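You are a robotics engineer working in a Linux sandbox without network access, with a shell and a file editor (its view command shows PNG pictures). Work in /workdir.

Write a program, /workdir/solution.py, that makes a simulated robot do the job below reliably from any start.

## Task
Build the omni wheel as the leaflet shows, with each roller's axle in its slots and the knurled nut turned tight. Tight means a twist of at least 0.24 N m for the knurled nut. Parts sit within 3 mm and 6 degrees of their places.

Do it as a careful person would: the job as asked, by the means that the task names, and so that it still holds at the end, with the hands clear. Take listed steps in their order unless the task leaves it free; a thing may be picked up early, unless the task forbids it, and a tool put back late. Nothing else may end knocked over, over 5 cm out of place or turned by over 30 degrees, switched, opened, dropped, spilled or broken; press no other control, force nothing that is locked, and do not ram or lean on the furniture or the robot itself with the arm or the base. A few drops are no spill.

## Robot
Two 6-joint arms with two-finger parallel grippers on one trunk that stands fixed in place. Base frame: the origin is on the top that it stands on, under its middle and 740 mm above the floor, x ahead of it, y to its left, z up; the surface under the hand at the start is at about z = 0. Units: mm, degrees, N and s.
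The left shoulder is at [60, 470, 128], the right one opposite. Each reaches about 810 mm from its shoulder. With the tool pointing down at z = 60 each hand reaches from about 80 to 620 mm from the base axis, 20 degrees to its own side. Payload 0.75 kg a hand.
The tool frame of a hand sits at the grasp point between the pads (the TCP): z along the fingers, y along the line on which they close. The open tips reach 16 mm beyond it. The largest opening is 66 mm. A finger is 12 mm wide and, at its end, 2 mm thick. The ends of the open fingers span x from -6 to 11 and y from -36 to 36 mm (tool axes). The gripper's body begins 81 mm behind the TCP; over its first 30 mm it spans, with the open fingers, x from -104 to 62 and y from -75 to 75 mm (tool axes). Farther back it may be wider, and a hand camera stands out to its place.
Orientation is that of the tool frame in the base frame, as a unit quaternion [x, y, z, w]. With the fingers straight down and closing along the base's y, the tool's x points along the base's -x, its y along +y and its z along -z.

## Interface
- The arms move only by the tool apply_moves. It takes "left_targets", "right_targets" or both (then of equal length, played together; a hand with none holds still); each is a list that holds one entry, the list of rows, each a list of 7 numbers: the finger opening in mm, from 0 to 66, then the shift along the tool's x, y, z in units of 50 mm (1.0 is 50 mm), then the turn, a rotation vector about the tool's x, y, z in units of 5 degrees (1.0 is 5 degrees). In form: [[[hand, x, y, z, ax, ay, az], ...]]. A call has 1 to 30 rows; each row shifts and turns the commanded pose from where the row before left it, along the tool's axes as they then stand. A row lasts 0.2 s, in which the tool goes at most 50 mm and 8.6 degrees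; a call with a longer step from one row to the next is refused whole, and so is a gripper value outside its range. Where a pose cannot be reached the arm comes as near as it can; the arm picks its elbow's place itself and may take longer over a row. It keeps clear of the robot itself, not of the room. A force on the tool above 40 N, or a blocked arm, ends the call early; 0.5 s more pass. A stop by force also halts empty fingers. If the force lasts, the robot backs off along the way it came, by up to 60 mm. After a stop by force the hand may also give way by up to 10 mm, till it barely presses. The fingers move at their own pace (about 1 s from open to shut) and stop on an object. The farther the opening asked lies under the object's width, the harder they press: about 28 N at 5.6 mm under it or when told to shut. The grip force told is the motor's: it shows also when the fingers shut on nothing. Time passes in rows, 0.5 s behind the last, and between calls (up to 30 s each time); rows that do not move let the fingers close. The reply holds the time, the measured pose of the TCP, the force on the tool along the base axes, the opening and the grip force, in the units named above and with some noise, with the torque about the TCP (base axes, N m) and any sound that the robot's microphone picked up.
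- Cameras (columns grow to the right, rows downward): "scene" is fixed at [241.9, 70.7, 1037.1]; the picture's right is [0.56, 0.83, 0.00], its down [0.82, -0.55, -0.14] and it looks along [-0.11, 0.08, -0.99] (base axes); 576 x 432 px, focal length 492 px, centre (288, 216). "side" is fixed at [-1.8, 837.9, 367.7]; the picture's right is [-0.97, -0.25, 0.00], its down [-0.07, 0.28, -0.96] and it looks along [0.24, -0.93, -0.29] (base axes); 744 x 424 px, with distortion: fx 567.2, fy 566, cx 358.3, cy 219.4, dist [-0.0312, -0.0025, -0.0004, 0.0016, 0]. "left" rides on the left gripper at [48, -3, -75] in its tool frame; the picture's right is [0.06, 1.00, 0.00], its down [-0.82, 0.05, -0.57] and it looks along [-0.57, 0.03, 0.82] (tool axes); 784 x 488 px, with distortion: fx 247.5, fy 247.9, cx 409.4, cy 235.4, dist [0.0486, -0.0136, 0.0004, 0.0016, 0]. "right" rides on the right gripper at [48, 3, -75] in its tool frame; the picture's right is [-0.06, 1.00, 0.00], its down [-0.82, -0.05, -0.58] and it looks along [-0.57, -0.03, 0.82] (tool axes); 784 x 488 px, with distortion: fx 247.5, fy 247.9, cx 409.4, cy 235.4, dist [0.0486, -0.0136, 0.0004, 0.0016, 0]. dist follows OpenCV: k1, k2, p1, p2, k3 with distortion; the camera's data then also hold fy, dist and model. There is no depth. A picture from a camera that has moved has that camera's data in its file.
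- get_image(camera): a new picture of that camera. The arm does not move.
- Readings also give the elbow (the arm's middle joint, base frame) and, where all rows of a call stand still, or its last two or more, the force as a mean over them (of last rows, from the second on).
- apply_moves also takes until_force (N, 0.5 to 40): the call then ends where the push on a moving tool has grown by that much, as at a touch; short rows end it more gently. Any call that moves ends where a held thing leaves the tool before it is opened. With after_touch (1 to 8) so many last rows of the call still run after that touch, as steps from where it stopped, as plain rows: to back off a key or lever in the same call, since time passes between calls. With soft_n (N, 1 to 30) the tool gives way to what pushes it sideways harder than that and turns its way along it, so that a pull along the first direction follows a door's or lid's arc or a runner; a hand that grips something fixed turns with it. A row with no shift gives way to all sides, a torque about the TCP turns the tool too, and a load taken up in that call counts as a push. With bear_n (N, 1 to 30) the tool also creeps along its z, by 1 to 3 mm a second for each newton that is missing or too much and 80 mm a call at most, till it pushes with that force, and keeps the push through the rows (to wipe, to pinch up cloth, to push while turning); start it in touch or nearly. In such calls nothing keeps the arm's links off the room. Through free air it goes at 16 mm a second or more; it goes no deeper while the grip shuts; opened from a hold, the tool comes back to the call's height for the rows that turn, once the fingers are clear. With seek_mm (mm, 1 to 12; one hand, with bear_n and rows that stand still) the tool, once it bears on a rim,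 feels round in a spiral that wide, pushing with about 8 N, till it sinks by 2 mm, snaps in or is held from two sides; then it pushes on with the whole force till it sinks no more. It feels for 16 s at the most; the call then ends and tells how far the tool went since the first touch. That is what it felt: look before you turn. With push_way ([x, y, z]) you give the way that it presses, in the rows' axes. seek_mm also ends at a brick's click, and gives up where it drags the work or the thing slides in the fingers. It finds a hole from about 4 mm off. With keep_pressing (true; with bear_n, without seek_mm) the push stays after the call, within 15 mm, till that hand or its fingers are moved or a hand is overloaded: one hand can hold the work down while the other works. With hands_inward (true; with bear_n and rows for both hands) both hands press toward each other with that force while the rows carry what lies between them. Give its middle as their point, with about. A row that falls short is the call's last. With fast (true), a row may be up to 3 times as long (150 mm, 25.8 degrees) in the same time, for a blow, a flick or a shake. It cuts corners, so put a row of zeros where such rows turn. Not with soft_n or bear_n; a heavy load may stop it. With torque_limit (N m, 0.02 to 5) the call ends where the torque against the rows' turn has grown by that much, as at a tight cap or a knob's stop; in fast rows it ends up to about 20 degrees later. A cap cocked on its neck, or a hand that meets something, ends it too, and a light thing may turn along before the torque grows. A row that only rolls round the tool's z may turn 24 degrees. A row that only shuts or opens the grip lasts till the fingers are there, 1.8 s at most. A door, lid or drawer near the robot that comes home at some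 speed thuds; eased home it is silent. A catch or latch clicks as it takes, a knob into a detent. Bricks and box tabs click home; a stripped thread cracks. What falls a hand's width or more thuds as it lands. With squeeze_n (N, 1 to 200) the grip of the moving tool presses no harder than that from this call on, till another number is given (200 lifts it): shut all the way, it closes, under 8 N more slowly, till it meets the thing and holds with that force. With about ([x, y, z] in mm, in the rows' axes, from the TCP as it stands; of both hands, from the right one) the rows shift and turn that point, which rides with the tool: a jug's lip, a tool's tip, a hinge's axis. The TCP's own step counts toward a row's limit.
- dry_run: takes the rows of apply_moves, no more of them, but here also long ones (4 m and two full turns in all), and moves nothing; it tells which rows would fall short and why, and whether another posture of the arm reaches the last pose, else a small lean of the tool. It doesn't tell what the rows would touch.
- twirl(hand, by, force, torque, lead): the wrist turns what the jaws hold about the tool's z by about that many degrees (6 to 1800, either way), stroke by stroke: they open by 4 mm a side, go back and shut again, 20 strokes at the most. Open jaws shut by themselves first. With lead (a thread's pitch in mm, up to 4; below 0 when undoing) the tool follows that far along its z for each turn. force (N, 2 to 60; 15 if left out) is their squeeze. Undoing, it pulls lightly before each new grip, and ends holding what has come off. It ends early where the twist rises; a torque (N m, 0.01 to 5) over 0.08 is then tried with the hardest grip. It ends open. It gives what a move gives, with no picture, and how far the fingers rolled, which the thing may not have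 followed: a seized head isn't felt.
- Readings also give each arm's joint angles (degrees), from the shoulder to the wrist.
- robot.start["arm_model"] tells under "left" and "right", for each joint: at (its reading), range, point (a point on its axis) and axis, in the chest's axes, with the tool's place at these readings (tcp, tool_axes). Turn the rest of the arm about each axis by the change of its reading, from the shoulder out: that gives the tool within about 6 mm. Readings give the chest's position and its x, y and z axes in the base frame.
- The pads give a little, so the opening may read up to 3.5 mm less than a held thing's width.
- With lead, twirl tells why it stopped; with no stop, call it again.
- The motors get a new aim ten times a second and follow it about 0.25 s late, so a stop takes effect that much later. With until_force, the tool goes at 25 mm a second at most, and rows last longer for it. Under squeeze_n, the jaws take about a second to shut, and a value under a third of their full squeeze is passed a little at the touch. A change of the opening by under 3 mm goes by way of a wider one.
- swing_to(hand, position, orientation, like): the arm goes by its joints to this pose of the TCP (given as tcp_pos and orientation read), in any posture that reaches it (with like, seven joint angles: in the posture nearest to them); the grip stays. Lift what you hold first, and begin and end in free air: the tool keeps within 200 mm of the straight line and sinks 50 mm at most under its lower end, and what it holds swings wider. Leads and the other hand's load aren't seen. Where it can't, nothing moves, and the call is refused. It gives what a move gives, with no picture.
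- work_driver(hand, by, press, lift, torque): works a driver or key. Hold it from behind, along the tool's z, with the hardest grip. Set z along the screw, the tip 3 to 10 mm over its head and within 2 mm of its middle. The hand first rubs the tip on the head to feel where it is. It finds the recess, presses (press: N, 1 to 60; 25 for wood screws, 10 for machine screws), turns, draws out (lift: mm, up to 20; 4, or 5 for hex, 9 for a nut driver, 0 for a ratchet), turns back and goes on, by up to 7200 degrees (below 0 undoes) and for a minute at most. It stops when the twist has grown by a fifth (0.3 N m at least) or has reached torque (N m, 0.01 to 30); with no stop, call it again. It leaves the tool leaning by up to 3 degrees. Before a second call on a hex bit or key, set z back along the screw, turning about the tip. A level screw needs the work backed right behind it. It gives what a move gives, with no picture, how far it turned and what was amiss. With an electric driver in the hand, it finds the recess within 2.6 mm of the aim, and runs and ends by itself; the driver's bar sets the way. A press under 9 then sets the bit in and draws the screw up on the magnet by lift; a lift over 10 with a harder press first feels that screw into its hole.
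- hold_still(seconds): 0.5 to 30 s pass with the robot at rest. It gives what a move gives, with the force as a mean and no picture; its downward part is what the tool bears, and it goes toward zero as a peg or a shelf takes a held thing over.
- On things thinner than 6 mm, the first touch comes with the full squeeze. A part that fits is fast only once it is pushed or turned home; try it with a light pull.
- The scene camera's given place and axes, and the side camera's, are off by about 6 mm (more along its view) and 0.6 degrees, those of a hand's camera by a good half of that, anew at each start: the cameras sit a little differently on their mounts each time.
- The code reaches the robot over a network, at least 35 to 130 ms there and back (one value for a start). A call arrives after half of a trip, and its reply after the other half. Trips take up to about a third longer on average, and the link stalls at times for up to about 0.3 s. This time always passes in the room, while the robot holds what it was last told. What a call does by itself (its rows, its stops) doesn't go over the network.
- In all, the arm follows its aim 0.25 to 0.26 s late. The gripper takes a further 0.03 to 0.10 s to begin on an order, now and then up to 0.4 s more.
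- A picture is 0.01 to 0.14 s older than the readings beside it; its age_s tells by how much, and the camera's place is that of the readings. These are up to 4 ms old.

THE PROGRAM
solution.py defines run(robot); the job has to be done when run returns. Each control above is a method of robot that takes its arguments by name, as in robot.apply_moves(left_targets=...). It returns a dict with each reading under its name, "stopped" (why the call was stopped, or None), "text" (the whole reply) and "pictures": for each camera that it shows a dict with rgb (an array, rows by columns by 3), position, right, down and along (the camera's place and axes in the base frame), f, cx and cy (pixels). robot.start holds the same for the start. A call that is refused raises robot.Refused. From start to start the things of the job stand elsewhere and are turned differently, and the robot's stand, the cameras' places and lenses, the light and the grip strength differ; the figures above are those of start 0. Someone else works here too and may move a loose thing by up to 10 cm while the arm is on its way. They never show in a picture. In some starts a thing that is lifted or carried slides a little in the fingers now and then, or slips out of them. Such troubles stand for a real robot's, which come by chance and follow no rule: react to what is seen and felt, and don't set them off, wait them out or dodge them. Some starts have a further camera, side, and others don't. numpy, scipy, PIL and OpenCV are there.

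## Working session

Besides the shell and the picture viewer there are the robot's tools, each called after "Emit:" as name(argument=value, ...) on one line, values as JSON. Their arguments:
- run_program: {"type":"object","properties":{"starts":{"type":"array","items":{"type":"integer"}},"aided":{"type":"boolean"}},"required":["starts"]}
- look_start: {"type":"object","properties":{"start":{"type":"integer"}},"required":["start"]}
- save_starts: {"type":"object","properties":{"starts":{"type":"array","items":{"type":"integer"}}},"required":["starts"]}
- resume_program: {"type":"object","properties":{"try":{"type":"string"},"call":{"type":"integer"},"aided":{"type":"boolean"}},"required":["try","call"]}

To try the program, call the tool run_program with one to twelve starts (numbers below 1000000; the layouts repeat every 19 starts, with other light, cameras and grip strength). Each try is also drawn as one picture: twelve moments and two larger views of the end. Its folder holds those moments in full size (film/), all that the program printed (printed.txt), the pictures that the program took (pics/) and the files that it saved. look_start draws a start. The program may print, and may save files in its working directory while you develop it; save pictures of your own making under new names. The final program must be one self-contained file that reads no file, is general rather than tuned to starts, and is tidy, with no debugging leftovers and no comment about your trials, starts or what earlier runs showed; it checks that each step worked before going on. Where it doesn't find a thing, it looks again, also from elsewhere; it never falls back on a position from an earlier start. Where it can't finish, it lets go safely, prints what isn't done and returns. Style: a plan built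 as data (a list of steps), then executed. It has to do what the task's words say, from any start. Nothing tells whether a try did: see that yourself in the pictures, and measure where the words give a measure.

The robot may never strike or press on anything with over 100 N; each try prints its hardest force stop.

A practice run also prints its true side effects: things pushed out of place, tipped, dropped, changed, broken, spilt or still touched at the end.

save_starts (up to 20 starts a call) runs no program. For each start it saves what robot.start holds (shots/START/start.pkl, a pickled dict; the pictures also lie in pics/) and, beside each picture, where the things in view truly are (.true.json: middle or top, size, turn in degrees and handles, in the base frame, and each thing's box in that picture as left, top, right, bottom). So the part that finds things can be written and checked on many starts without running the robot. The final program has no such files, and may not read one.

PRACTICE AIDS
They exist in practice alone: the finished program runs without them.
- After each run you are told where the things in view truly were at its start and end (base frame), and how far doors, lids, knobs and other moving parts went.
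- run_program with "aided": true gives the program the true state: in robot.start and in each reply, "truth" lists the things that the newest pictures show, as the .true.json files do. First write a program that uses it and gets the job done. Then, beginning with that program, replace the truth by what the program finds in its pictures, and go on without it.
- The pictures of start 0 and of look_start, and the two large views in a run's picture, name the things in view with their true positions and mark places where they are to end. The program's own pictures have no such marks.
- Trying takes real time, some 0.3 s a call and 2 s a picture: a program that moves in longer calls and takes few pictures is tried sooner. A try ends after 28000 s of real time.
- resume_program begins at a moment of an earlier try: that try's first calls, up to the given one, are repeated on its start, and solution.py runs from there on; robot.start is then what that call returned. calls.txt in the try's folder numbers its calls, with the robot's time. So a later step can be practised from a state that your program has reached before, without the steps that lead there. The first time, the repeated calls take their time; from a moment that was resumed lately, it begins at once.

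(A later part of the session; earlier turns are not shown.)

```bash
cd /workdir && cat src/c_search.py src/d_room.py src/e_arm.py
```

```text
# ---------------------------------------------------------------------------- finding things

CELL = 2.0
TABLE_MIDDLE, TABLE_REACH = (260.0, 0.0), 460.0
# The leaflet's figures: place on the sheet, half width, half height, colour.
FIGURES = [(-136, 198, 54, 46, "blue"), (138, 207, 42, 36, "orange"), (-136, 42, 58, 30, "orange"),
           (0, 73, 60, 50, "orange"), (138, 66, 52, 52, "orange")]


def floor_grid(middle, reach, z, cell=CELL):
    span = np.arange(-int(reach / cell), int(reach / cell) + 1) * cell
    x, y = np.meshgrid(middle[0] + span, middle[1] + span)
    return np.stack([x, y, np.full_like(x, z)], -1)


def filled(corners, half, cell=CELL):
    """A polygon as a square mask with its origin in the middle."""
    mask = np.zeros((2 * half + 1,) * 2, np.uint8)
    return cv2.fillPoly(mask, [np.round((corners / cell + half) * 16).astype(np.int32)], 1, cv2.LINE_8, 4)


def match_outline(picture, colour, corners, z, yaws, middle, reach):
    """Level pose and score (1 at best) of the outline that fits the colour best within reach of middle."""
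    half = int(np.linalg.norm(corners, axis=1).max() / CELL) + 5
    floor = floor_grid(middle, reach + half * CELL, z)
    seen, top, black = picture.at(floor, colour, "black")
    rest = (1 - top) * (1 - 0.7 * black) * seen
    best = (None, -np.inf)
    for yaw in yaws:
        turned = (corners @ rz(yaw)[:2, :2].T).astype(np.float32)
        inner = filled(turned, half)
        outer = cv2.dilate(filled(cv2.convexHull(turned), half), disc(9)) > cv2.dilate(inner, disc(3))
        score = (cv2.matchTemplate(top - 0.5 * rest, inner.astype(np.float32), cv2.TM_CCORR)
                 - cv2.matchTemplate(top, outer.astype(np.float32), cv2.TM_CCORR)) / inner.sum()
        _, value, _, (i, j) = cv2.minMaxLoc(score)
        if value > best[1]:
            best = (pose(rz(yaw), floor[j + half, i + half] * [1, 1, 0]), value)
    return best


def find_hub(picture, shape, middle, reach, z=0.0):
    """Fit of a hub whose underside lies about z above the table."""
    top = z + shape.solids[0].corners[-1, 0, 2]
    guess, score = match_outline(picture, shape.colour, star(GAP), top, range(0, 60, 4), middle, reach)
    if score < 0.2:
        return None
    fit = fit_near(picture, shape, shift(z=z) @ guess, (15, 15, 15, 6, 6, 6), 9)
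    return fit if fit.good(30, 0.5) else None


def find_holder(picture, middle, reach):
    """Fit of the roller holder, with its x along the rails."""
    guess, score = match_outline(picture, "cream", oblong(65, 65), 5, range(0, 90, 5), middle, reach)
    if score < 0.3:
        return None
    seen, light = picture.at(carry(guess, floor_grid((0, 0), 48, 12, 1.0)), "light")
    across, along = (np.abs(np.diff(cv2.medianBlur(light, 3), axis=axis))[~np.diff(seen, axis=axis)].sum()
                     for axis in (0, 1))
    fit = fit_near(picture, HOLDER, guess @ pose(rz(0 if across > along else 90)), (6, 6, 3, 0.5, 0.5, 4), 7)
    return fit if fit.good(30, 0.45) else None


def lumps(mask, floor, least):
    """Middles of the mask's lumps that are at least so wide, widest first."""
    depth = cv2.GaussianBlur(cv2.distanceTransform(mask.astype(np.uint8), cv2.DIST_L2, 5), (0, 0), 1.5) * CELL
    places = []
    while depth.max() > least / 2 and len(places) < 40:
        j, i = np.unravel_index(depth.argmax(), depth.shape)
        places.append(floor[j, i])
        cv2.circle(depth, (int(i), int(j)), int(20 / CELL), 0, -1)
    return places


def wide_patches(mask, width):
    """The parts of a mask that span more than this width."""
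    _, labels, stats, _ = cv2.connectedComponentsWithStats(mask.astype(np.uint8))
    return (stats[:, 2:4].max(1) * CELL > width)[labels] & mask


def find_rollers(picture, middle, reach):
    """Fits of the rollers within reach of middle, best first."""
    floor = floor_grid(middle, reach + 30, 13.0)
    seen, light, black = picture.at(floor, "light", "black")
    light[~seen] = np.median(light[seen]) if seen.any() else 1.0
    dark = (light < 0.6 * cv2.morphologyEx(light, cv2.MORPH_CLOSE, disc(27))) & (black > 0.3)
    fits = [max((fit_near(picture, ROLLER, pose(rz(yaw), place), (8, 8, 4, 0.01, 4, 25), 5) for yaw in range(0, 180, 45)),
                key=lambda fit: fit.count) for place in lumps(dark & ~wide_patches(dark, 150), floor, 12)]
    kept = []
    for fit in sorted(fits, key=lambda fit: -fit.share):
        if fit.good(6, 0.5) and all(apart(fit.pose, other.pose) > 15 for other in kept):
            kept.append(fit)
    return kept


def find_nut(picture, middle, reach, z=0.0):
    """Fit of the nut, whose underside lies about z above the table."""
    floor = floor_grid(middle, reach + 60, z + NUT_HEIGHT / 2)
    yellow = picture.at(floor, "yellow")[1] > 0.4
    yellow = cv2.morphologyEx((yellow & ~wide_patches(yellow, 75)).astype(np.uint8), cv2.MORPH_CLOSE, disc(9))
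    fits = [fit_near(picture, NUT, shift(x, y, z), (10, 10, 8, 2, 2, 0.01), 6) for x, y, _ in lumps(yellow, floor, 16)]
    return max((fit for fit in fits if fit.good(8, 0.45)), key=lambda fit: fit.share, default=None)


def find_bin(picture):
    """Points along the edge of the table's area that the yellow bin may stand on."""
    reach = TABLE_REACH + 200
    floor = floor_grid(TABLE_MIDDLE, reach, 0.0)
    foot = picture.at(floor, "yellow")[1] > 0.4
    foot = cv2.morphologyEx(wide_patches(foot, 75).astype(np.uint8), cv2.MORPH_CLOSE, disc(25))
    seen, yellow, black = picture.at(floor_grid(TABLE_MIDDLE, reach, 60.0), "yellow", "black")
    area = cv2.morphologyEx(foot & (~seen | (yellow + black > 0.4)), cv2.MORPH_OPEN, disc(7))
    edges = cv2.findContours(area, cv2.RETR_EXTERNAL, cv2.CHAIN_APPROX_NONE)[0]
    return [floor[j, i, :2] for edge in edges for i, j in edge[::9, 0]]


def find_leaflet(picture):
    """Pose of the middle of the leaflet's foot, from the colours of its figures."""
    marks = []
    for u, v, wide, high, colour in FIGURES:
        marks += [(u + x * wide, v + y * high, colour) for radius in (0.35, 0.85) for x, y in circle(radius, 9)]
        marks += [(u + x * (wide + 10), v + y * (high + 10), "paper") for x, y in circle(1, 12)]
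    points = carry(SHEET, [(u, v, 0) for u, v, _ in marks])
    inked = {name: cv2.GaussianBlur(picture.maps[name], (0, 0), 2.0) for name in ("blue", "orange")}
    inked["paper"] = -(inked["blue"] + inked["orange"])
    names = np.array([name for _, _, name in marks])

    def best_around(x, y, yaw, spans, steps):
        best = (-np.inf,)
        places = floor_grid((x, y), spans[0], 0.0, steps[0]).reshape(-1, 1, 3)
        for turn in yaw + np.arange(-spans[1], spans[1] + 0.1, steps[1]):
            uv, seen = picture.project(places + points @ rz(turn).T)
            score = sum((sample(ink, uv[:, names == name]) * seen[:, names == name]).sum(1) for name, ink in inked.items())
            best = max(best, (score.max(), *places[score.argmax(), 0, :2], turn))
        return best

    score, x, y, yaw = best_around(*best_around(450, 0, 0, (250, 24), (10, 6))[1:], (12, 6), (2, 1.5))
    return pose(rz(yaw), (x, y, 0)) if score > 22 else None


# ---------------------------------------------------------------------------- keeping clear

def balls(points, radius):
    """Obstacles are heaps of balls: rows of x, y, z and radius."""
    return np.c_[np.reshape(points, (-1, 3)), np.full(np.size(points) // 3, radius)]


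def rod(start, end, radius):
    return balls(np.linspace(start, end, math.ceil(1.5 * norm(np.subtract(end, start)) / radius) + 1), radius)


def drum(middle, radius, top, ball):
    xy = circle(radius - ball, math.ceil(6 * radius / ball)) + middle
    return balls([ring(xy, z) for z in np.arange(top - ball, -ball, -1.3 * ball)], ball)


def slab(corners, top, ball):
    cell = ball / 2
    half = int(np.abs(corners).max() / cell) + 3
    inside = cv2.erode(filled(corners, half, cell), disc(5))[::2, ::2] > 0
    return balls(floor_grid((0, 0), (half + 0.5) * cell, top - ball, cell)[::2, ::2][inside], ball)


def placed(heap, T):
    return np.c_[carry(T, heap[:, :3]), heap[:, 3]]


def arm_base(side):
    x, y, _ = shoulder(side)
    return np.vstack([drum((x, y), 108, 11, 6), drum((x, y), 76, 86, 14), drum((x, y), 54, 184, 16),
                      placed(slab(oblong(66, 60), 56, 16), shift(x - 132, y))])


ROBOT_BALLS = np.vstack([drum((0, 0), 56, 54, 10), drum((0, 0), 51, 70, 10), drum((0, 0), 39, 108, 12),
                         rod((0, 0, 105), (-96, 0, 400), 24), arm_base("left"), arm_base("right")])
LEAFLET_BALLS = placed(balls([(u, v, -8) for u in np.linspace(-204, 204, 18) for v in np.linspace(5, 292, 13)], 20), SHEET)
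HOLDER_BALLS = np.vstack([slab(oblong(64, 66), 5, 4)] + [
    heap for y in (-51, -12.5, 12.5, 51)
    for heap in (rod((-49, y, 14), (49, y, 14), 3.2), balls([(x, y, 18) for x in (-49, -38, -5.5, 5.5, 38, 49)], 3.6))])

# A finger by sections along the tool's z (lowest x, highest x, thickness), and the boxes of the hand's body.
FINGER = {-68: (-36, 26, 44), -36: (-36, 22, 44), -20: (-15, 15.2, 17.3), TIP: (-2, 8, 1.7)}
HAND_BOXES = [((-34, 27), (0, 80), (-100, -66)), ((20, 63), (0, 16), (-88, -62)),
              ((-112, -25), (0, 26), (-138, -86)), ((-37, 37), (0, 37), (-245, -100))]
FAR = 30.0


def clearance(T, opening, obstacles, load=None):
    """Least gap, up to FAR, between obstacles and the hand at the pose T, with the kind of part that it holds."""
    x, y, z = carry(inv(T), obstacles[:, :3]).T
    near = (z - obstacles[:, 3] < 45 + FAR) & (np.hypot(x, y) - obstacles[:, 3] < 115 + FAR)
    x, y, z, radius = x[near], np.abs(y[near]), z[near], obstacles[near, 3]

    def beyond(values, span):
        return np.maximum(np.maximum(span[0] - values, values - span[1]), 0) ** 2

    low, high, thick = (np.interp(z, list(FINGER), column) for column in zip(*FINGER.values()))
    boxes = HAND_BOXES + [((low, high), (opening / 2, opening / 2 + thick), (min(FINGER), TIP))]
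    squares = [beyond(x, box[0]) + beyond(y, box[1]) + beyond(z, box[2]) for box in boxes]
    if load:
        squares.append(beyond(np.hypot(x, y), (0, load.bulk[0])) + beyond(z, (0, load.bulk[1])))
    return float(np.min(np.sqrt(np.min(squares, 0)) - radius, initial=FAR))


def lowest_tip(T, opening):
    return carry(T, [(x, y * (opening / 2 + 1.7), TIP) for x in (-2, 8) for y in (-1, 1)])[:, 2].min()


def leg(side, start, end):
    """Poses, one to a row, between two polar poses; it starts and ends gently."""
    change = np.abs(end - start)
    way = math.hypot(math.radians(change[0]) * max(start[1], end[1]), norm(change[1:3]))
    turn = math.hypot(abs(end[0] - start[0] - end[5] + start[5]), norm(change[3:5]))
    count = math.ceil(max(way / 42, turn / 7.8, change[0] / 8))
    steps = np.r_[0.4, np.ones(count), 0.6, 0.25]
    return [from_polar(side, start + (end - start) * part) for part in np.cumsum(steps) / steps.sum()]


def route(side, start, goal, gap):
    """Legs from start to goal that keep clear: directly, or else higher up and nearer the shoulder."""
    a, b = to_polar(side, start), to_polar(side, goal)
    wanted = min(14.0, gap(start) - 1.5, gap(goal) - 1.5)

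    def via(polar, radius, z):
        return np.r_[polar[0], np.clip(polar[1], 200, radius), z, 0, 0, polar[5]]

    ways = [[a, b]] + [[a, via(a, radius, z), via(b, radius, z), b] for z in (max(a[2], b[2]), max(a[2], b[2], 210))
                       for radius in (440, 330, 220)]
    best = (-np.inf, None)
    for way in ways:
        legs = [leg(side, p, q) for p, q in zip(way, way[1:]) if np.abs(q - p).max() > 0.5]
        least = min((gap(T) if reaches(side, T, -6) else -FAR for poses in legs for T in poses), default=FAR)
        if least >= wanted:
            return legs
        best = max(best, (least, legs), key=lambda entry: entry[0])
    if best[0] < min(wanted, 0) - 2:
        raise Setback("there is no clear way for the %s hand" % side)
    return best[1]


# ---------------------------------------------------------------------------- the parts and how they can be held

Hold = namedtuple("Hold", "cost tool opening width")
LEANS = {0: 0, 15: 4, -15: 4, 30: 5, -30: 5}
ANY_TURN = dict.fromkeys(range(0, 360, 15), 0)
PLAIN = 3.0
HOVER = 68.0


class Kind:
    """A kind of part.

    rest: height of its origin on the table; bulk: its radius and depth in the hand; floor: how low over its
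    origin the fingertips may come; play: how it may move in the fingers, along and about its own axes.
    """

    def __init__(self, name, shape, heap, rest=0.0, bulk=None, floor=0.0, play=None, holds=()):
        self.name, self.shape, self.balls, self.rest, self.bulk = name, shape, heap, rest, bulk
        self.floor, self.play, self.holds = floor, play, sorted(holds, key=lambda hold: hold.cost)


class Part:
    """A thing on the table and where it was last seen."""

    def __init__(self, kind, T):
        self.kind, self.pose = kind, T


def holds(middle, width, turns, openings, depths, places, leans=LEANS):
    """Tool poses in a part's frame; each choice is a table of values and what they cost.

    A hold that costs less than PLAIN is one from which the part can be built in directly.
    """
    return [Hold(turns[turn] + leans[lean] + openings[opening] + depths[depth] + places[place],
                 pose(rz(turn) @ DOWN @ ry(lean), (0, 0, middle)) @ shift(*place, depth - TIP), opening, width)
            for turn, lean, opening, depth, place in itertools.product(turns, leans, openings, depths, places)]


ROLLER_BALLS = np.vstack([balls([(x, 0, 0) for x in (-4, 0, 4)], 11.5), rod((-20, 0, 0), (20, 0, 0), 2.2),
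                          placed(balls([ring(circle(7.2, 12), z) for z in (-12, -8, 8, 12)], 3.2), ALONG_X)])
A_ROLLER = Kind("roller", ROLLER, ROLLER_BALLS, ROLLER_RADIUS, (25, 21), -9.5, (3, 0.5, 3, 0.01, 5, 2),
                holds(0, 23, {0: 0, 180: 0, 15: 2, -15: 2, 165: 2, 195: 2}, {37: 0, 31: 0.6, 27: 1.6}, {8: 0, 4: 1.2},
                      {(-3, 0): 0, (-3, 1): 0.4, (-3, -1): 0.4, (-7.5, 0): 3, (1.5, 0): 3})
                + holds(0, 44, {90: 4, 270: 4}, {56: 0, 50: 1}, {6.5: 0, 4: 1}, {(-3, 0): 0}))
A_LOWER_HUB = Kind("lower hub", with_rollers(LOWER_HUB, range(6)),
                   np.vstack([slab(star(GAP), 15, 3), balls((0, 0, 10), 14), rod((0, 0, 24), (0, 0, 40), 6.5)]),
                   0.0, (64, 42), 24, (3, 3, 2, 3, 3, 6), holds(36, 12, ANY_TURN, {32: 0}, {10: 0}, {(-2.5, 0): 0}, {0: 0}))
AN_UPPER_HUB = Kind("upper hub", UPPER_HUB, np.vstack([slab(star(GAP), 8.5, 3), slab(circle(BOSS_RADIUS), 19.5, 5)]),
                    0.0, (64, 27), 9.5, (3, 3, 2, 3, 3, 3),
                    holds(14, 44, ANY_TURN, {60: 0}, {3.5: 0, 1.5: 2}, {(-2.5, 0): 0}))
A_NUT = Kind("nut", NUT, drum((0, 0), NUT_RADIUS, NUT_HEIGHT, 6), 0.0, (18, 20), 2, (3, 3, 2, 3, 3, 0.01),
             holds(7.5, 34, ANY_TURN, {50: 0, 42: 1}, {4.5: 0, 2: 2}, {(-0.5, 0): 0}))
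A_HOLDER = Kind("holder", HOLDER, HOLDER_BALLS)


def lying(kind, T, eye):
    """A part's pose as seen from the eye, laid on the table if it is about there."""
    if abs(T[2, 3] - kind.rest) > 3.5 or tilt(T) > 6:
        return T
    return pose(rz(heading(T)), eye + (T[:3, 3] - eye) * (kind.rest - eye[2]) / (T[2, 3] - eye[2]))


# ---------------------------------------------------------------------------- one arm

MOUNT = {"left": from_six([48.0, -3.1, -74.7, -28.1, -26.45, 83.6]),
         "right": from_six([48.0, 2.7, -74.0, -26.85, -28.53, 90.19])}
WIDE = 66.0
FINGERTIP = (8.0, 0.0, TIP)
# Per joint: the lead of the command at which it rests, the play of its friction, its give in degrees per N m.
LEAD_MIDDLE = np.array([0.0, -0.8, 0.15, 0.0, -0.17, 0.0])
LEAD_PLAY = np.array([0.18, 1.15, 0.3, 0.2, 0.25, 0.2])
GIVE = np.array([0.0, 0.36, 0.22, 0.0, 1.3, 0.0])
RESTING = np.array([0.03, 0.06, 0.05, 0.07, 0.07, 0.15])


class Setback(Exception):
    """A step did not go as meant."""


class Arm:
    """One arm with its hand camera.

    Poses given to it are true ones: the errors of the joints' readings (`offsets`) and of the
    camera's mount are learnt from pictures.  Friction holds each joint until its command leads
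    it by some angle, so long moves add these angles and fine ones are corrected as they go.
    """

    def __init__(self, robot, side):
        self.robot, self.side = robot, side
        self.mount, self.mount_known = MOUNT[side], False
        self.offsets = np.zeros(6)
        self.load = self.held = None
        self.read(robot.start)
        self.restart()
        self.grip = min(self.opening, WIDE)

    def read(self, reply):
        """Takes the readings; the TCP's reading refines the coarser ones of the joints."""
        self.reply = reply
        self.told = pose(Rotation.from_quat(reply[self.side + "_orientation"]).as_matrix(),
                         reply[self.side + "_tcp_pos"])
        q = np.delete(np.array(reply[self.side + "_joint angles"], float), 2)
        self.q = q + np.linalg.pinv(self.slopes(q)) @ (self.told[:3, 3] - forward(self.side, q)[:3, 3])
        self.opening = reply[self.side + "_opening"]
        self.twist = -reply[self.side + "_ft_torque"][2] * self.told[2, 2]

    def slopes(self, q):
        """How far the TCP goes for a degree of each joint."""
        place = forward(self.side, q)[:3, 3]
        return np.stack([forward(self.side, q + 0.01 * e)[:3, 3] - place for e in np.eye(6)], 1) * 100

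    def restart(self):
        """After a stop the robot takes the measured pose as the commanded one."""
        self.command = self.told
        self.aim = self.q.copy()

    def resume(self):
        """Commands the pose the arm is in, so that the rows start from a known one again."""
        T, q = self.told, self.q
        try:
            self.read(self.robot.swing_to(hand=self.side, position=T[:3, 3].tolist(),
                                          orientation=Rotation.from_matrix(T[:3, :3]).as_quat().tolist(),
                                          like=list(self.reply[self.side + "_joint angles"])))
        except self.robot.Refused:
            pass
        self.command, self.aim = T, q

    @property
    def pose(self):
        return forward(self.side, self.q + self.offsets)

    @property
    def roll(self):
        return SIGN[self.side] * self.q[5]

    def in_step(self):
        """Whether the arm has followed its command."""
        return (np.abs(self.aim - self.q - LEAD_MIDDLE) - LEAD_PLAY).max() < 1.5

    def grips(self, width):
        return width - 5.5 < self.opening < width + 2.5

    def joints(self, T):
        return inverse(self.side, T) - self.offsets

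    def leaning(self, place, lean):
        """Joint angles that put the shut fingers' end at a place, with the hand leaning in the arm's own plane."""
        def angles(x):
            return np.array([x[0], x[1], x[2], 0, 180 - lean - x[1] - x[2], 0])

        return angles(least_squares(lambda x: carry(forward(self.side, angles(x) + self.offsets), FINGERTIP) - place,
                                    (55, 10, 115)).x)

    def look(self):
        data = self.robot.get_image(camera=self.side)["pictures"][self.side]
        picture = Picture(data, self.pose @ self.mount)
        picture.hide(fingers(self.opening), self.pose)
        return picture

    def rows(self, aims):
        """Rows that lead the commanded pose through these joint angles."""
        rows = []
        for aim in aims:
            start = self.command
            whole = to_six(inv(start) @ forward(self.side, aim))
            parts = max(1, math.ceil(norm(whole[:3]) / 48), math.ceil(norm(whole[3:]) / 8.4))
            for k in range(1, parts + 1):
                T = start @ from_six(whole * k / parts)
                step = to_six(inv(self.command) @ T)
                rows.append([float(self.grip)] + (step[:3] / 50).tolist() + (step[3:] / 5).tolist())
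                self.command = T
            self.aim = np.array(aim)
        return rows

    def still(self, count=1):
        return [[float(self.grip)] + [0.0] * 6 for _ in range(count)]

    def play(self, rows, **limits):
        """Sends rows and tells whether they ended at a torque limit; any other stop is a setback."""
        for i in range(0, len(rows), 30):
            self.read(self.robot.apply_moves(**{self.side + "_targets": [rows[i:i + 30]]}, **limits))
            if self.reply["stopped"]:
                self.restart()
                if limits and "torque" in self.reply["stopped"]:
                    return True
                raise Setback(self.reply["stopped"])
        return False

        self.grip = min(opening, WIDE)
        self.play(self.still())

    def let_go(self, wider):
        self.set_grip(self.opening + wider)
        self.load = self.held = None

    def follow(self, path, rest=0):
        """Moves through joint angles, one to a row, leading each joint by its friction."""
        path = np.vstack([self.q, path])
        lead, aims = self.aim - self.q, []
        for i in range(1, len(path)):
            ahead = path[min(i + 2, len(path) - 1)] - path[i - 1]
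            resting = np.clip(lead, LEAD_MIDDLE - LEAD_PLAY, LEAD_MIDDLE + LEAD_PLAY)
            wanted = np.where(np.abs(ahead) > RESTING, LEAD_MIDDLE + np.sign(ahead) * LEAD_PLAY, resting)
            if i == 1 and np.abs(wanted - lead).max() > 0.5:
                aims += [path[0] + lead + (wanted - lead) * part for part in (0.6, 0.9)]
            lead = wanted
            aims.append(path[i] + lead)
        self.play(self.rows(aims) + self.still(rest))

    def line(self, target, step):
        """Joint angles along the straight way to a pose."""
        start = self.pose
        whole = to_six(inv(start) @ target)
        count = max(1, math.ceil(norm(whole[:3]) / step), math.ceil(norm(whole[3:]) / min(step, 8.0)))
        return np.array([self.joints(start @ from_six(whole * k / count)) for k in range(1, count + 1)])

    def glide(self, target, step, rest=0):
        """A straight move."""
        self.follow(self.line(target, step), rest)

    def sweep(self, q):
        """A move by the joints."""
        self.follow(np.linspace(self.q, q, max(9, math.ceil(np.abs(q - self.q).max() / 5)))[1:])

    def creep(self, path):
        """A short move through joint angles that leaves the joints' leads as they are."""
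        self.play(self.rows(path + self.aim - self.q))

    def miss(self, target):
        """Where the TCP is in the target's frame."""
        return (inv(target) @ self.pose)[:3, 3]

    def nudge(self, target, height=0.0, gain=0.7):
        """Creeps to this height over the target, mending that share of the sideways miss."""
        x, y, _ = (1 - gain) * self.miss(target)
        self.creep(self.line(target @ shift(x, y, -height), 2.0))

    def home_in(self, target, height, sideways, lengthways, tries=3):
        """Nudges till the miss is within these bounds; tells whether it is."""
        for i in range(tries + 1):
            x, y, z = self.miss(target)
            if math.hypot(x, y) < sideways and abs(z + height) < lengthways:
                return True
            if i < tries:
                self.nudge(target, height, 0.9)
        return False

    def back_off(self, slowly, then):
        """Draws the hand back along its fingers, first slowly."""
        start = self.pose
        self.glide(start @ shift(z=-slowly), 4)
        if not self.load:
            self.grip = WIDE
        self.glide(start @ shift(z=-slowly - then), 15, rest=1)

    def press(self, force):
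        """Adds so many newtons to the hand's downward push, through the joints' give."""
        change = -force * GIVE * np.degrees(self.slopes(self.q)[2]) / 1000
        self.play(self.rows([self.aim + change * k / 3 for k in (1, 2, 3)]))

    def turn(self, by, step=24.0, rest=0, **limits):
        """Rolls the hand about its fingers, clockwise as seen from behind."""
        count = max(1, math.ceil(abs(by) / step))
        self.command = self.command @ pose(rz(by))
        self.aim = self.aim + [0, 0, 0, 0, 0, SIGN[self.side] * by]
        return self.play([[float(self.grip), 0, 0, 0, 0, 0, by / count / 5]] * count + self.still(rest), **limits)

    def calibrate_mount(self):
        """Finds how the camera sits from the open fingers' ends."""
        picture, tool, shape = self.look(), self.pose, fingers(self.opening)
        picture.hidden[:] = 0
        picture.hide(Shape("black", shape.others), tool, 12)
        others = [tool @ pose(None, self.mount[:3, :3] @ (x, y, z)) for z in np.arange(-12, 12.1, 3)
                  for x in np.arange(-9, 9.1, 1) for y in np.arange(-9, 9.1, 1)]
        guess = best_guess(picture, shape, tool, others)
        fit = fit_shape(picture, shape, guess, (4, 4, 5, 0.3, 0.3, 0.3), (6, 4, 3, 2), tool)
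        if fit.good(90, 0.7):
            self.mount, self.mount_known = inv(fit.pose) @ picture.camera, True


def calibrate_joints(arms, views):
    """Finds the joints' offsets from views (arm, readings, pose in the tool's frame) of one hub lying still.

    Returns the hub's pose; raises a setback where the views do not agree.
    """
    arm, q, seen = views[0]
    first = flat(forward(arm.side, q + arm.offsets) @ seen)

    def split(x):
        return dict(zip(arms, x[:12].reshape(2, 6))), first @ from_six([x[12], x[13], 0, 0, 0, x[14]])

    def misses(x):
        offsets, hub = split(x)
        rows = np.array([to_six(inv(hub) @ like(forward(arm.side, q + offsets[arm]) @ seen, hub))
                         for arm, q, seen in views])
        return np.r_[(rows / (0.3, 0.3, 0.25, 0.6, 0.6, 0.15)).ravel(), x[:12] / np.tile((1, 0.7, 0.8, 3, 2, 3.5), 2)]

    solved = least_squares(misses, np.r_[arms[0].offsets, arms[1].offsets, 0, 0, 0])
    if np.abs(solved.fun).max() > 6:
        raise Setback("the views of the lower hub do not agree")
    offsets, hub = split(solved.x)
    for arm in arms:
        arm.offsets = offsets[arm]
    return hub


def like(hub, other):
    """A hub's pose, turned by whole sixths to lie nearest the other."""
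    return max((hub @ pose(rz(60 * k)) for k in range(6)), key=lambda T: T[:3, 0] @ other[:3, 0])
```

```bash
cd /workdir && cat src/f_bench.py
```

```text
# ---------------------------------------------------------------------------- the bench

PARKED = (0.0, 210.0, 250.0, 0.0, 0.0, 0.0)


class Bench:
    """What lies where on the table, and how the arms get about, pick up and put down in it."""

    def __init__(self, robot):
        self.robot = robot
        self.arms = [Arm(robot, "left"), Arm(robot, "right")]
        self.leaflet, self.bin, self.scene_error = None, [], np.zeros(3)
        self.parts, self.empty_places, self.failed_holds = [], [], []
        self.seated, self.covered, self.nut_height = set(), False, None
        self.inspected = False

    # ------------------------------------------------------------------------ what is where

    def known(self, kind):
        return [part for part in self.parts if part.kind is kind]

    @property
    def hub(self):
        """The lower hub's pose."""
        return next((part.pose for part in self.known(A_LOWER_HUB)), None)

    @hub.setter
    def hub(self, T):
        part = Part(A_LOWER_HUB, flat(T if self.hub is None else like(T, self.hub)))
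        self.parts = [other for other in self.parts if other.kind is not A_LOWER_HUB] + [part]

    def fixtures(self):
        leaflet = [] if self.leaflet is None else [placed(LEAFLET_BALLS, self.leaflet)]
        return np.vstack([ROBOT_BALLS, *leaflet, *(rod((x, y, 15), (x, y, 115), 18) for x, y in self.bin)])

    def obstacles(self, *but):
        """All that stands on the table, but for these parts and kinds of parts."""
        parts = [part for part in self.parts if part not in but and part.kind not in but]
        if any(part.kind is A_LOWER_HUB for part in parts):
            parts += [Part(A_ROLLER, self.hub @ slot(k)) for k in self.seated]
            parts += [Part(AN_UPPER_HUB, self.hub @ shift(z=UPPER_SEAT))] if self.covered else []
            parts += [Part(A_NUT, self.hub @ shift(z=self.nut_height))] if self.nut_height else []
        return np.vstack([self.fixtures()] + [placed(part.kind.balls, part.pose) for part in parts])

    def other(self, arm):
        return self.arms[arm is self.arms[0]]

    def nearest(self, T):
        return min(self.arms, key=lambda arm: to_polar(arm.side, T)[1])

    # ------------------------------------------------------------------------ looking

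    def notice(self, picture, middle, reach):
        """Brings the parts within reach of middle up to date; returns those that the picture shows."""
        if self.leaflet is not None:
            picture.hide(LEAFLET, self.leaflet, 2)
        where = picture, middle, reach
        hub = None if self.covered else find_hub(picture, A_LOWER_HUB.shape, middle, reach)
        if not hub and len(self.seated) == 6 and not self.inspected:
            hub = find_hub(picture, WHEEL, middle, reach, UPPER_SEAT)
        if hub:
            moved = self.inspected and apart(hub.pose, self.hub) > 10
            self.hub = hub.pose
            if moved:
                raise Setback("the lower hub is not where it was")
        fits = [(A_HOLDER, find_holder(*where))]
        if not self.covered:
            fits.append((AN_UPPER_HUB, find_hub(picture, UPPER_HUB, middle, reach)
                         or find_hub(picture, UPPER_HUB, middle, reach, UPPER_SEAT)))
            fits += [(A_ROLLER, fit) for fit in find_rollers(*where) if self.may_be_loose_roller(picture, fit)]
        if not self.nut_height:
            fits.append((A_NUT, find_nut(*where) or find_nut(*where, AXLE_HEIGHT + ROLLER_RADIUS)))
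        seen = [Part(kind, lying(kind, fit.pose, picture.camera[:3, 3])) for kind, fit in fits if fit]

        def outdated(part):
            if part.kind is not A_ROLLER:
                return any(new.kind is part.kind for new in seen)
            in_view = picture.at(carry(part.pose, floor_grid((0, 0), 20, 0, 10)), "light")[0].all()
            return (in_view and norm(part.pose[:2, 3] - middle) < reach
                    or any(new.kind is A_ROLLER and apart(new.pose, part.pose) < 18 for new in seen))

        self.parts = seen + [part for part in self.parts if not outdated(part)]
        return seen + (self.known(A_LOWER_HUB) if hub else [])

    def may_be_loose_roller(self, picture, fit):
        """Sorts out the rollers in their slots, and dark patches on the robot or beyond the arms' reach."""
        place, fixtures = fit.pose[:3, 3], self.fixtures()
        from_afar = norm(place - picture.camera[:3, 3]) > 250
        if from_afar and (fit.share < 0.72 or any(apart(fit.pose, T) < 20 for T in self.empty_places)):
            return False
        if self.hub is not None and any(apart(fit.pose, self.hub @ slot(k)) < 16 for k in self.seated):
            return False
        return (place[0] > -160 and 110 < to_polar(self.nearest(fit.pose).side, fit.pose)[1] < 660
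                and (np.linalg.norm(fixtures[:, :3] - place, axis=1) - fixtures[:, 3]).min() > 0)

    def overlook(self):
        """Parks both arms and takes in the whole table with the scene camera."""
        for arm in self.arms:
            self.park(arm)
        picture = Picture(self.robot.get_image(camera="scene")["pictures"]["scene"])
        picture.camera = shift(*self.scene_error) @ picture.camera
        leaflet = find_leaflet(picture)
        self.leaflet = self.leaflet if leaflet is None else leaflet
        self.bin = find_bin(picture) or find_bin(self.arms[0].look())
        self.parts = self.known(A_LOWER_HUB) + self.known(A_HOLDER)
        return self.notice(picture, TABLE_MIDDLE, TABLE_REACH)

    def search(self, kind):
        """Looks for a part: with the scene camera, then with the hands' cameras from all over the table."""
        seen = self.overlook()
        for radius, arm, swing in itertools.product((220, 400), self.arms, (15, 50, 80, 110)):
            if any(part.kind is kind for part in seen) and (self.leaflet is not None or radius > 220):
                return
            T = from_polar(arm.side, (SIGN[arm.side] * swing, radius, 230, 0, 0, 0))
            if clearance(T, WIDE, self.obstacles()) >= 25:
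                self.travel(arm, T)
                picture = arm.look()
                if self.leaflet is None:
                    self.leaflet = find_leaflet(picture)
                seen += self.notice(picture, carry(T, (-50, 0, 0))[:2], 190)
        if not any(part.kind is kind for part in seen):
            self.empty_places = []
            raise Setback("no %s is to be seen" % kind.name)

    def viewpoint(self, arm, T, roll, height, ahead=0.0, aside=0.0, room=15.0):
        """A pose from which the hand's camera looks at T: as asked, else nearer the shoulder or higher."""
        swing, radius = to_polar(arm.side, T)[:2]
        obstacles = self.obstacles()
        for lift, pull in sorted(itertools.product((0, 35, 70), range(0, 260, 20)), key=sum):
            view = from_polar(arm.side, (swing, radius - pull, height + lift, 0, 0, roll)) @ shift(ahead, aside)
            if reaches(arm.side, view, 3) and clearance(view, WIDE, obstacles, arm.load) >= room:
                return view
        raise Setback("the %s hand cannot get a view" % arm.side)

    def see_load(self, arm, picture):
        """Finds where the part sits in the fingers, as it may have slid, and hides it from further fits."""
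        best = Fit(None)
        for (x, z), pitch in itertools.product(((0, 0), (0, 4), (4, 2), (-4, 2)), (0, 12, -12)):
            guess = arm.pose @ shift(x, 0, z) @ pose(ry(pitch)) @ arm.held
            best = max(best, fit_shape(picture, arm.load.shape, guess, arm.load.play, (8, 5, 3, 2)), key=lambda f: f.count)
            if best.good(30, 0.85):
                break
        if not best.good(25, 0.55):
            raise Setback("the %s is not to be seen in the fingers" % arm.load.name)
        arm.held = inv(arm.pose) @ best.pose
        picture.hide(arm.load.shape, best.pose, 2)

    # ------------------------------------------------------------------------ moving

    def move(self, arm, goal):
        """Takes the hand to a pose by a clear way."""
        obstacles = self.obstacles()
        for _ in range(3):
            legs = route(arm.side, arm.pose, goal, lambda T: clearance(T, arm.grip, obstacles, arm.load))
            arm.follow([arm.joints(T) for poses in legs for T in poses] or [arm.q], rest=1)
            if arm.in_step():
                return
            arm.resume()
        raise Setback("the %s arm does not follow" % arm.side)

    def travel(self, arm, goal):
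        """Moves one hand once the other is out of the way."""
        self.park(self.other(arm))
        self.move(arm, goal)

    def is_parked(self, arm):
        return norm(arm.pose[:3, 3] - from_polar(arm.side, PARKED)[:3, 3]) < 30

    def park(self, arm):
        """As long as the leaflet's place is unknown, the hand is first drawn in."""
        if self.is_parked(arm):
            return
        if self.leaflet is None:
            self.move(arm, from_polar(arm.side, (to_polar(arm.side, arm.pose)[0], *PARKED[1:5], arm.roll)))
        self.move(arm, from_polar(arm.side, PARKED))

    # ------------------------------------------------------------------------ picking up and putting down

    def best_hold(self, arm, part, obstacles, limit=np.inf):
        """The cheapest hold on a part, as a pose in the room, that the arm reaches with room for the hand."""
        obstacles = obstacles[np.linalg.norm(obstacles[:, :2] - part.pose[:2, 3], axis=1) < 300]
        best = None
        for hold in part.kind.holds:
            if hold.cost >= limit:
                break
            tool = part.pose @ hold.tool
            hover = tool @ shift(z=-HOVER)
            if not (reaches(arm.side, hover) and reaches(arm.side, tool)
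                    and lowest_tip(tool, hold.opening) >= part.pose[2, 3] + part.kind.floor):
                continue
            gap = min(clearance(hover, WIDE, obstacles),
                      *(clearance(tool @ shift(z=-back), hold.opening, obstacles) for back in (0, 8, 20, 40)))
            cost = (hold.cost + 1.5 * max(0.0, 4 - gap) + abs(inverse(arm.side, tool)[5]) / 400
                    + 3 * sum(apart(tool, T) < 5 and turn_between(tool, T) < 8 for T in self.failed_holds))
            if gap > -2.5 and cost < limit:
                best, limit = hold._replace(cost=cost, tool=tool), cost
        return best

    def likely_hold(self, arm, part):
        """A hold for a part whose neighbours may only be roughly known."""
        hold = self.best_hold(arm, part, self.obstacles(part))
        if hold:
            return hold
        hold = self.best_hold(arm, part, self.fixtures())
        return hold and hold._replace(cost=hold.cost + 20)

    def approach(self, arm, part):
        """Hovers over a part and sees it and its neighbours afresh; returns it with the hold to take."""
        hold = self.likely_hold(arm, part)
        for _ in range(3):
            if not hold:
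                break
            hover, expected = hold.tool @ shift(z=-HOVER), part
            arm.grip = WIDE
            self.travel(arm, hover)
            seen = self.notice(arm.look(), expected.pose[:2, 3], 120)
            part = min((new for new in seen if new.kind is expected.kind), default=None,
                       key=lambda new: apart(new.pose, expected.pose))
            if not part or apart(part.pose, expected.pose) > 30:
                self.empty_places.append(expected.pose)
                raise Setback("the %s is not where it was" % expected.kind.name)
            part.pose = max((part.pose @ pose(rz(turn)) for turn in (0, 180)), key=lambda T: T[:3, 0] @ expected.pose[:3, 0])
            hold = self.best_hold(arm, part, self.obstacles(part))
            if hold and apart(hold.tool @ shift(z=-HOVER), hover) < 12 and turn_between(hold.tool, hover) < 12:
                return part, hold
        if not hold:
            raise Setback("the %s hand has no room to grip the %s" % (arm.side, part.kind.name))
        self.travel(arm, hold.tool @ shift(z=-HOVER))
        return part, hold

    def take(self, arm, part, lift=HOVER):
        """Picks up a part and sees how it sits in the fingers."""
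        part, hold = self.approach(arm, part)
        arm.grip = hold.opening
        arm.glide(hold.tool @ shift(z=-32), 10)
        arm.home_in(hold.tool, 25, 1.0, 5)
        for height in (13, 5):
            arm.nudge(hold.tool, height)
        arm.home_in(hold.tool, 0, 1.5, 1.5, 2)
        arm.set_grip(hold.width - 7.5)
        self.failed_holds.append(hold.tool)
        if not arm.grips(hold.width):
            raise Setback("the fingers did not close on the %s" % part.kind.name)
        arm.load, arm.held = part.kind, squared(inv(arm.pose) @ part.pose, part.kind)
        self.parts.remove(part)
        arm.back_off(min(lift, 25), max(lift - 25, 1))
        if not arm.grips(hold.width):
            raise Setback("the %s has slipped out" % arm.load.name)
        self.see_load(arm, arm.look())
        self.failed_holds.pop()

    def put_down(self, arm, T, lift=HOVER):
        """Lays the part in the hand on the table at the pose T."""
        target = T @ inv(arm.held)
        self.travel(arm, shift(z=lift) @ target)
        self.see_load_if_visible(arm)
        target = T @ inv(arm.held)
        arm.glide(shift(z=14) @ target, 8)
        arm.nudge(shift(z=5) @ target)
        arm.home_in(target, 0, 2.5, 1.0)
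        part = Part(arm.load, T)
        arm.let_go(12)
        self.parts.append(part)
        arm.back_off(25, HOVER - 25)
        return part

    def see_load_if_visible(self, arm):
        with suppress(Setback):
            self.see_load(arm, arm.look())

    def lay_aside(self, arm, takers, *reserved):
        """Lays the part in the hand on a free spot where one of these arms gets a plain hold on it."""
        kind, obstacles = arm.load, np.vstack([self.obstacles(), *reserved])
        low = obstacles[obstacles[:, 2] - obstacles[:, 3] < 50]
        spots = [spot for spot in floor_grid(TABLE_MIDDLE, 320, kind.rest, 20).reshape(-1, 3) if 80 < spot[0] < 450
                 and any(norm(spot[:2] - shoulder(taker.side)[:2]) < 530 for taker in takers)]
        for spot in sorted(spots, key=lambda spot: norm(spot[:2] - arm.pose[:2, 3])):
            if (np.linalg.norm(low[:, :2] - spot[:2], axis=1) - low[:, 3]).min() < kind.bulk[0] + 25:
                continue
            for turn in sorted(range(-150, 181, 30), key=abs):
                T = pose(rz(heading(arm.pose @ arm.held) + turn), spot)
                way = [shift(z=height) @ T @ inv(arm.held) for height in (0, HOVER)]
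                if (all(reaches(arm.side, tool, 3) and clearance(tool, WIDE, obstacles) > 10 for tool in way)
                        and any(self.best_hold(taker, Part(kind, T), obstacles, 1.0) for taker in takers)):
                    return self.put_down(arm, T)
        raise Setback("there is no free spot for the %s" % kind.name)

    def fetch(self, kind, fitters):
        """Gets a part of this kind into the hand of one of these arms, by way of the table if need be.

        Parts that lie in the way at the hub come first, then those that only one arm can take.
        """
        if not self.known(kind):
            self.search(kind)
        choices = []
        for part in self.known(kind):
            costs = {arm: hold.cost for arm in self.arms for hold in [self.likely_hold(arm, part)] if hold}
            plain = [arm for arm, cost in costs.items() if cost < PLAIN]
            choices += [((apart(part.pose, self.hub) > 100, not (arm in plain and arm in fitters), len(plain),
                          round(cost / PLAIN) - (arm in fitters), self.is_parked(arm), apart(part.pose, self.hub)), arm, part)
                        for arm, cost in costs.items()]
        if not choices or not fitters:
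            self.empty_places += [part.pose for part in self.known(kind)]
            raise Setback("no %s is within reach" % kind.name)
        _, arm, part = min(choices, key=lambda choice: choice[0])
        self.take(arm, part)
        if arm not in fitters:
            part = self.lay_aside(arm, fitters)
            arm = self.other(arm)
            self.take(arm, part)
        return arm


def squared(held, kind):
    """How closing fingers set a part that lay so in the tool's frame: in their middle, a roller square to them."""
    if kind is A_ROLLER:
        held = pose(rz(-wrap(heading(held), 90)) @ held[:3, :3], held[:3, 3])
    return shift(y=-held[1, 3]) @ held
```

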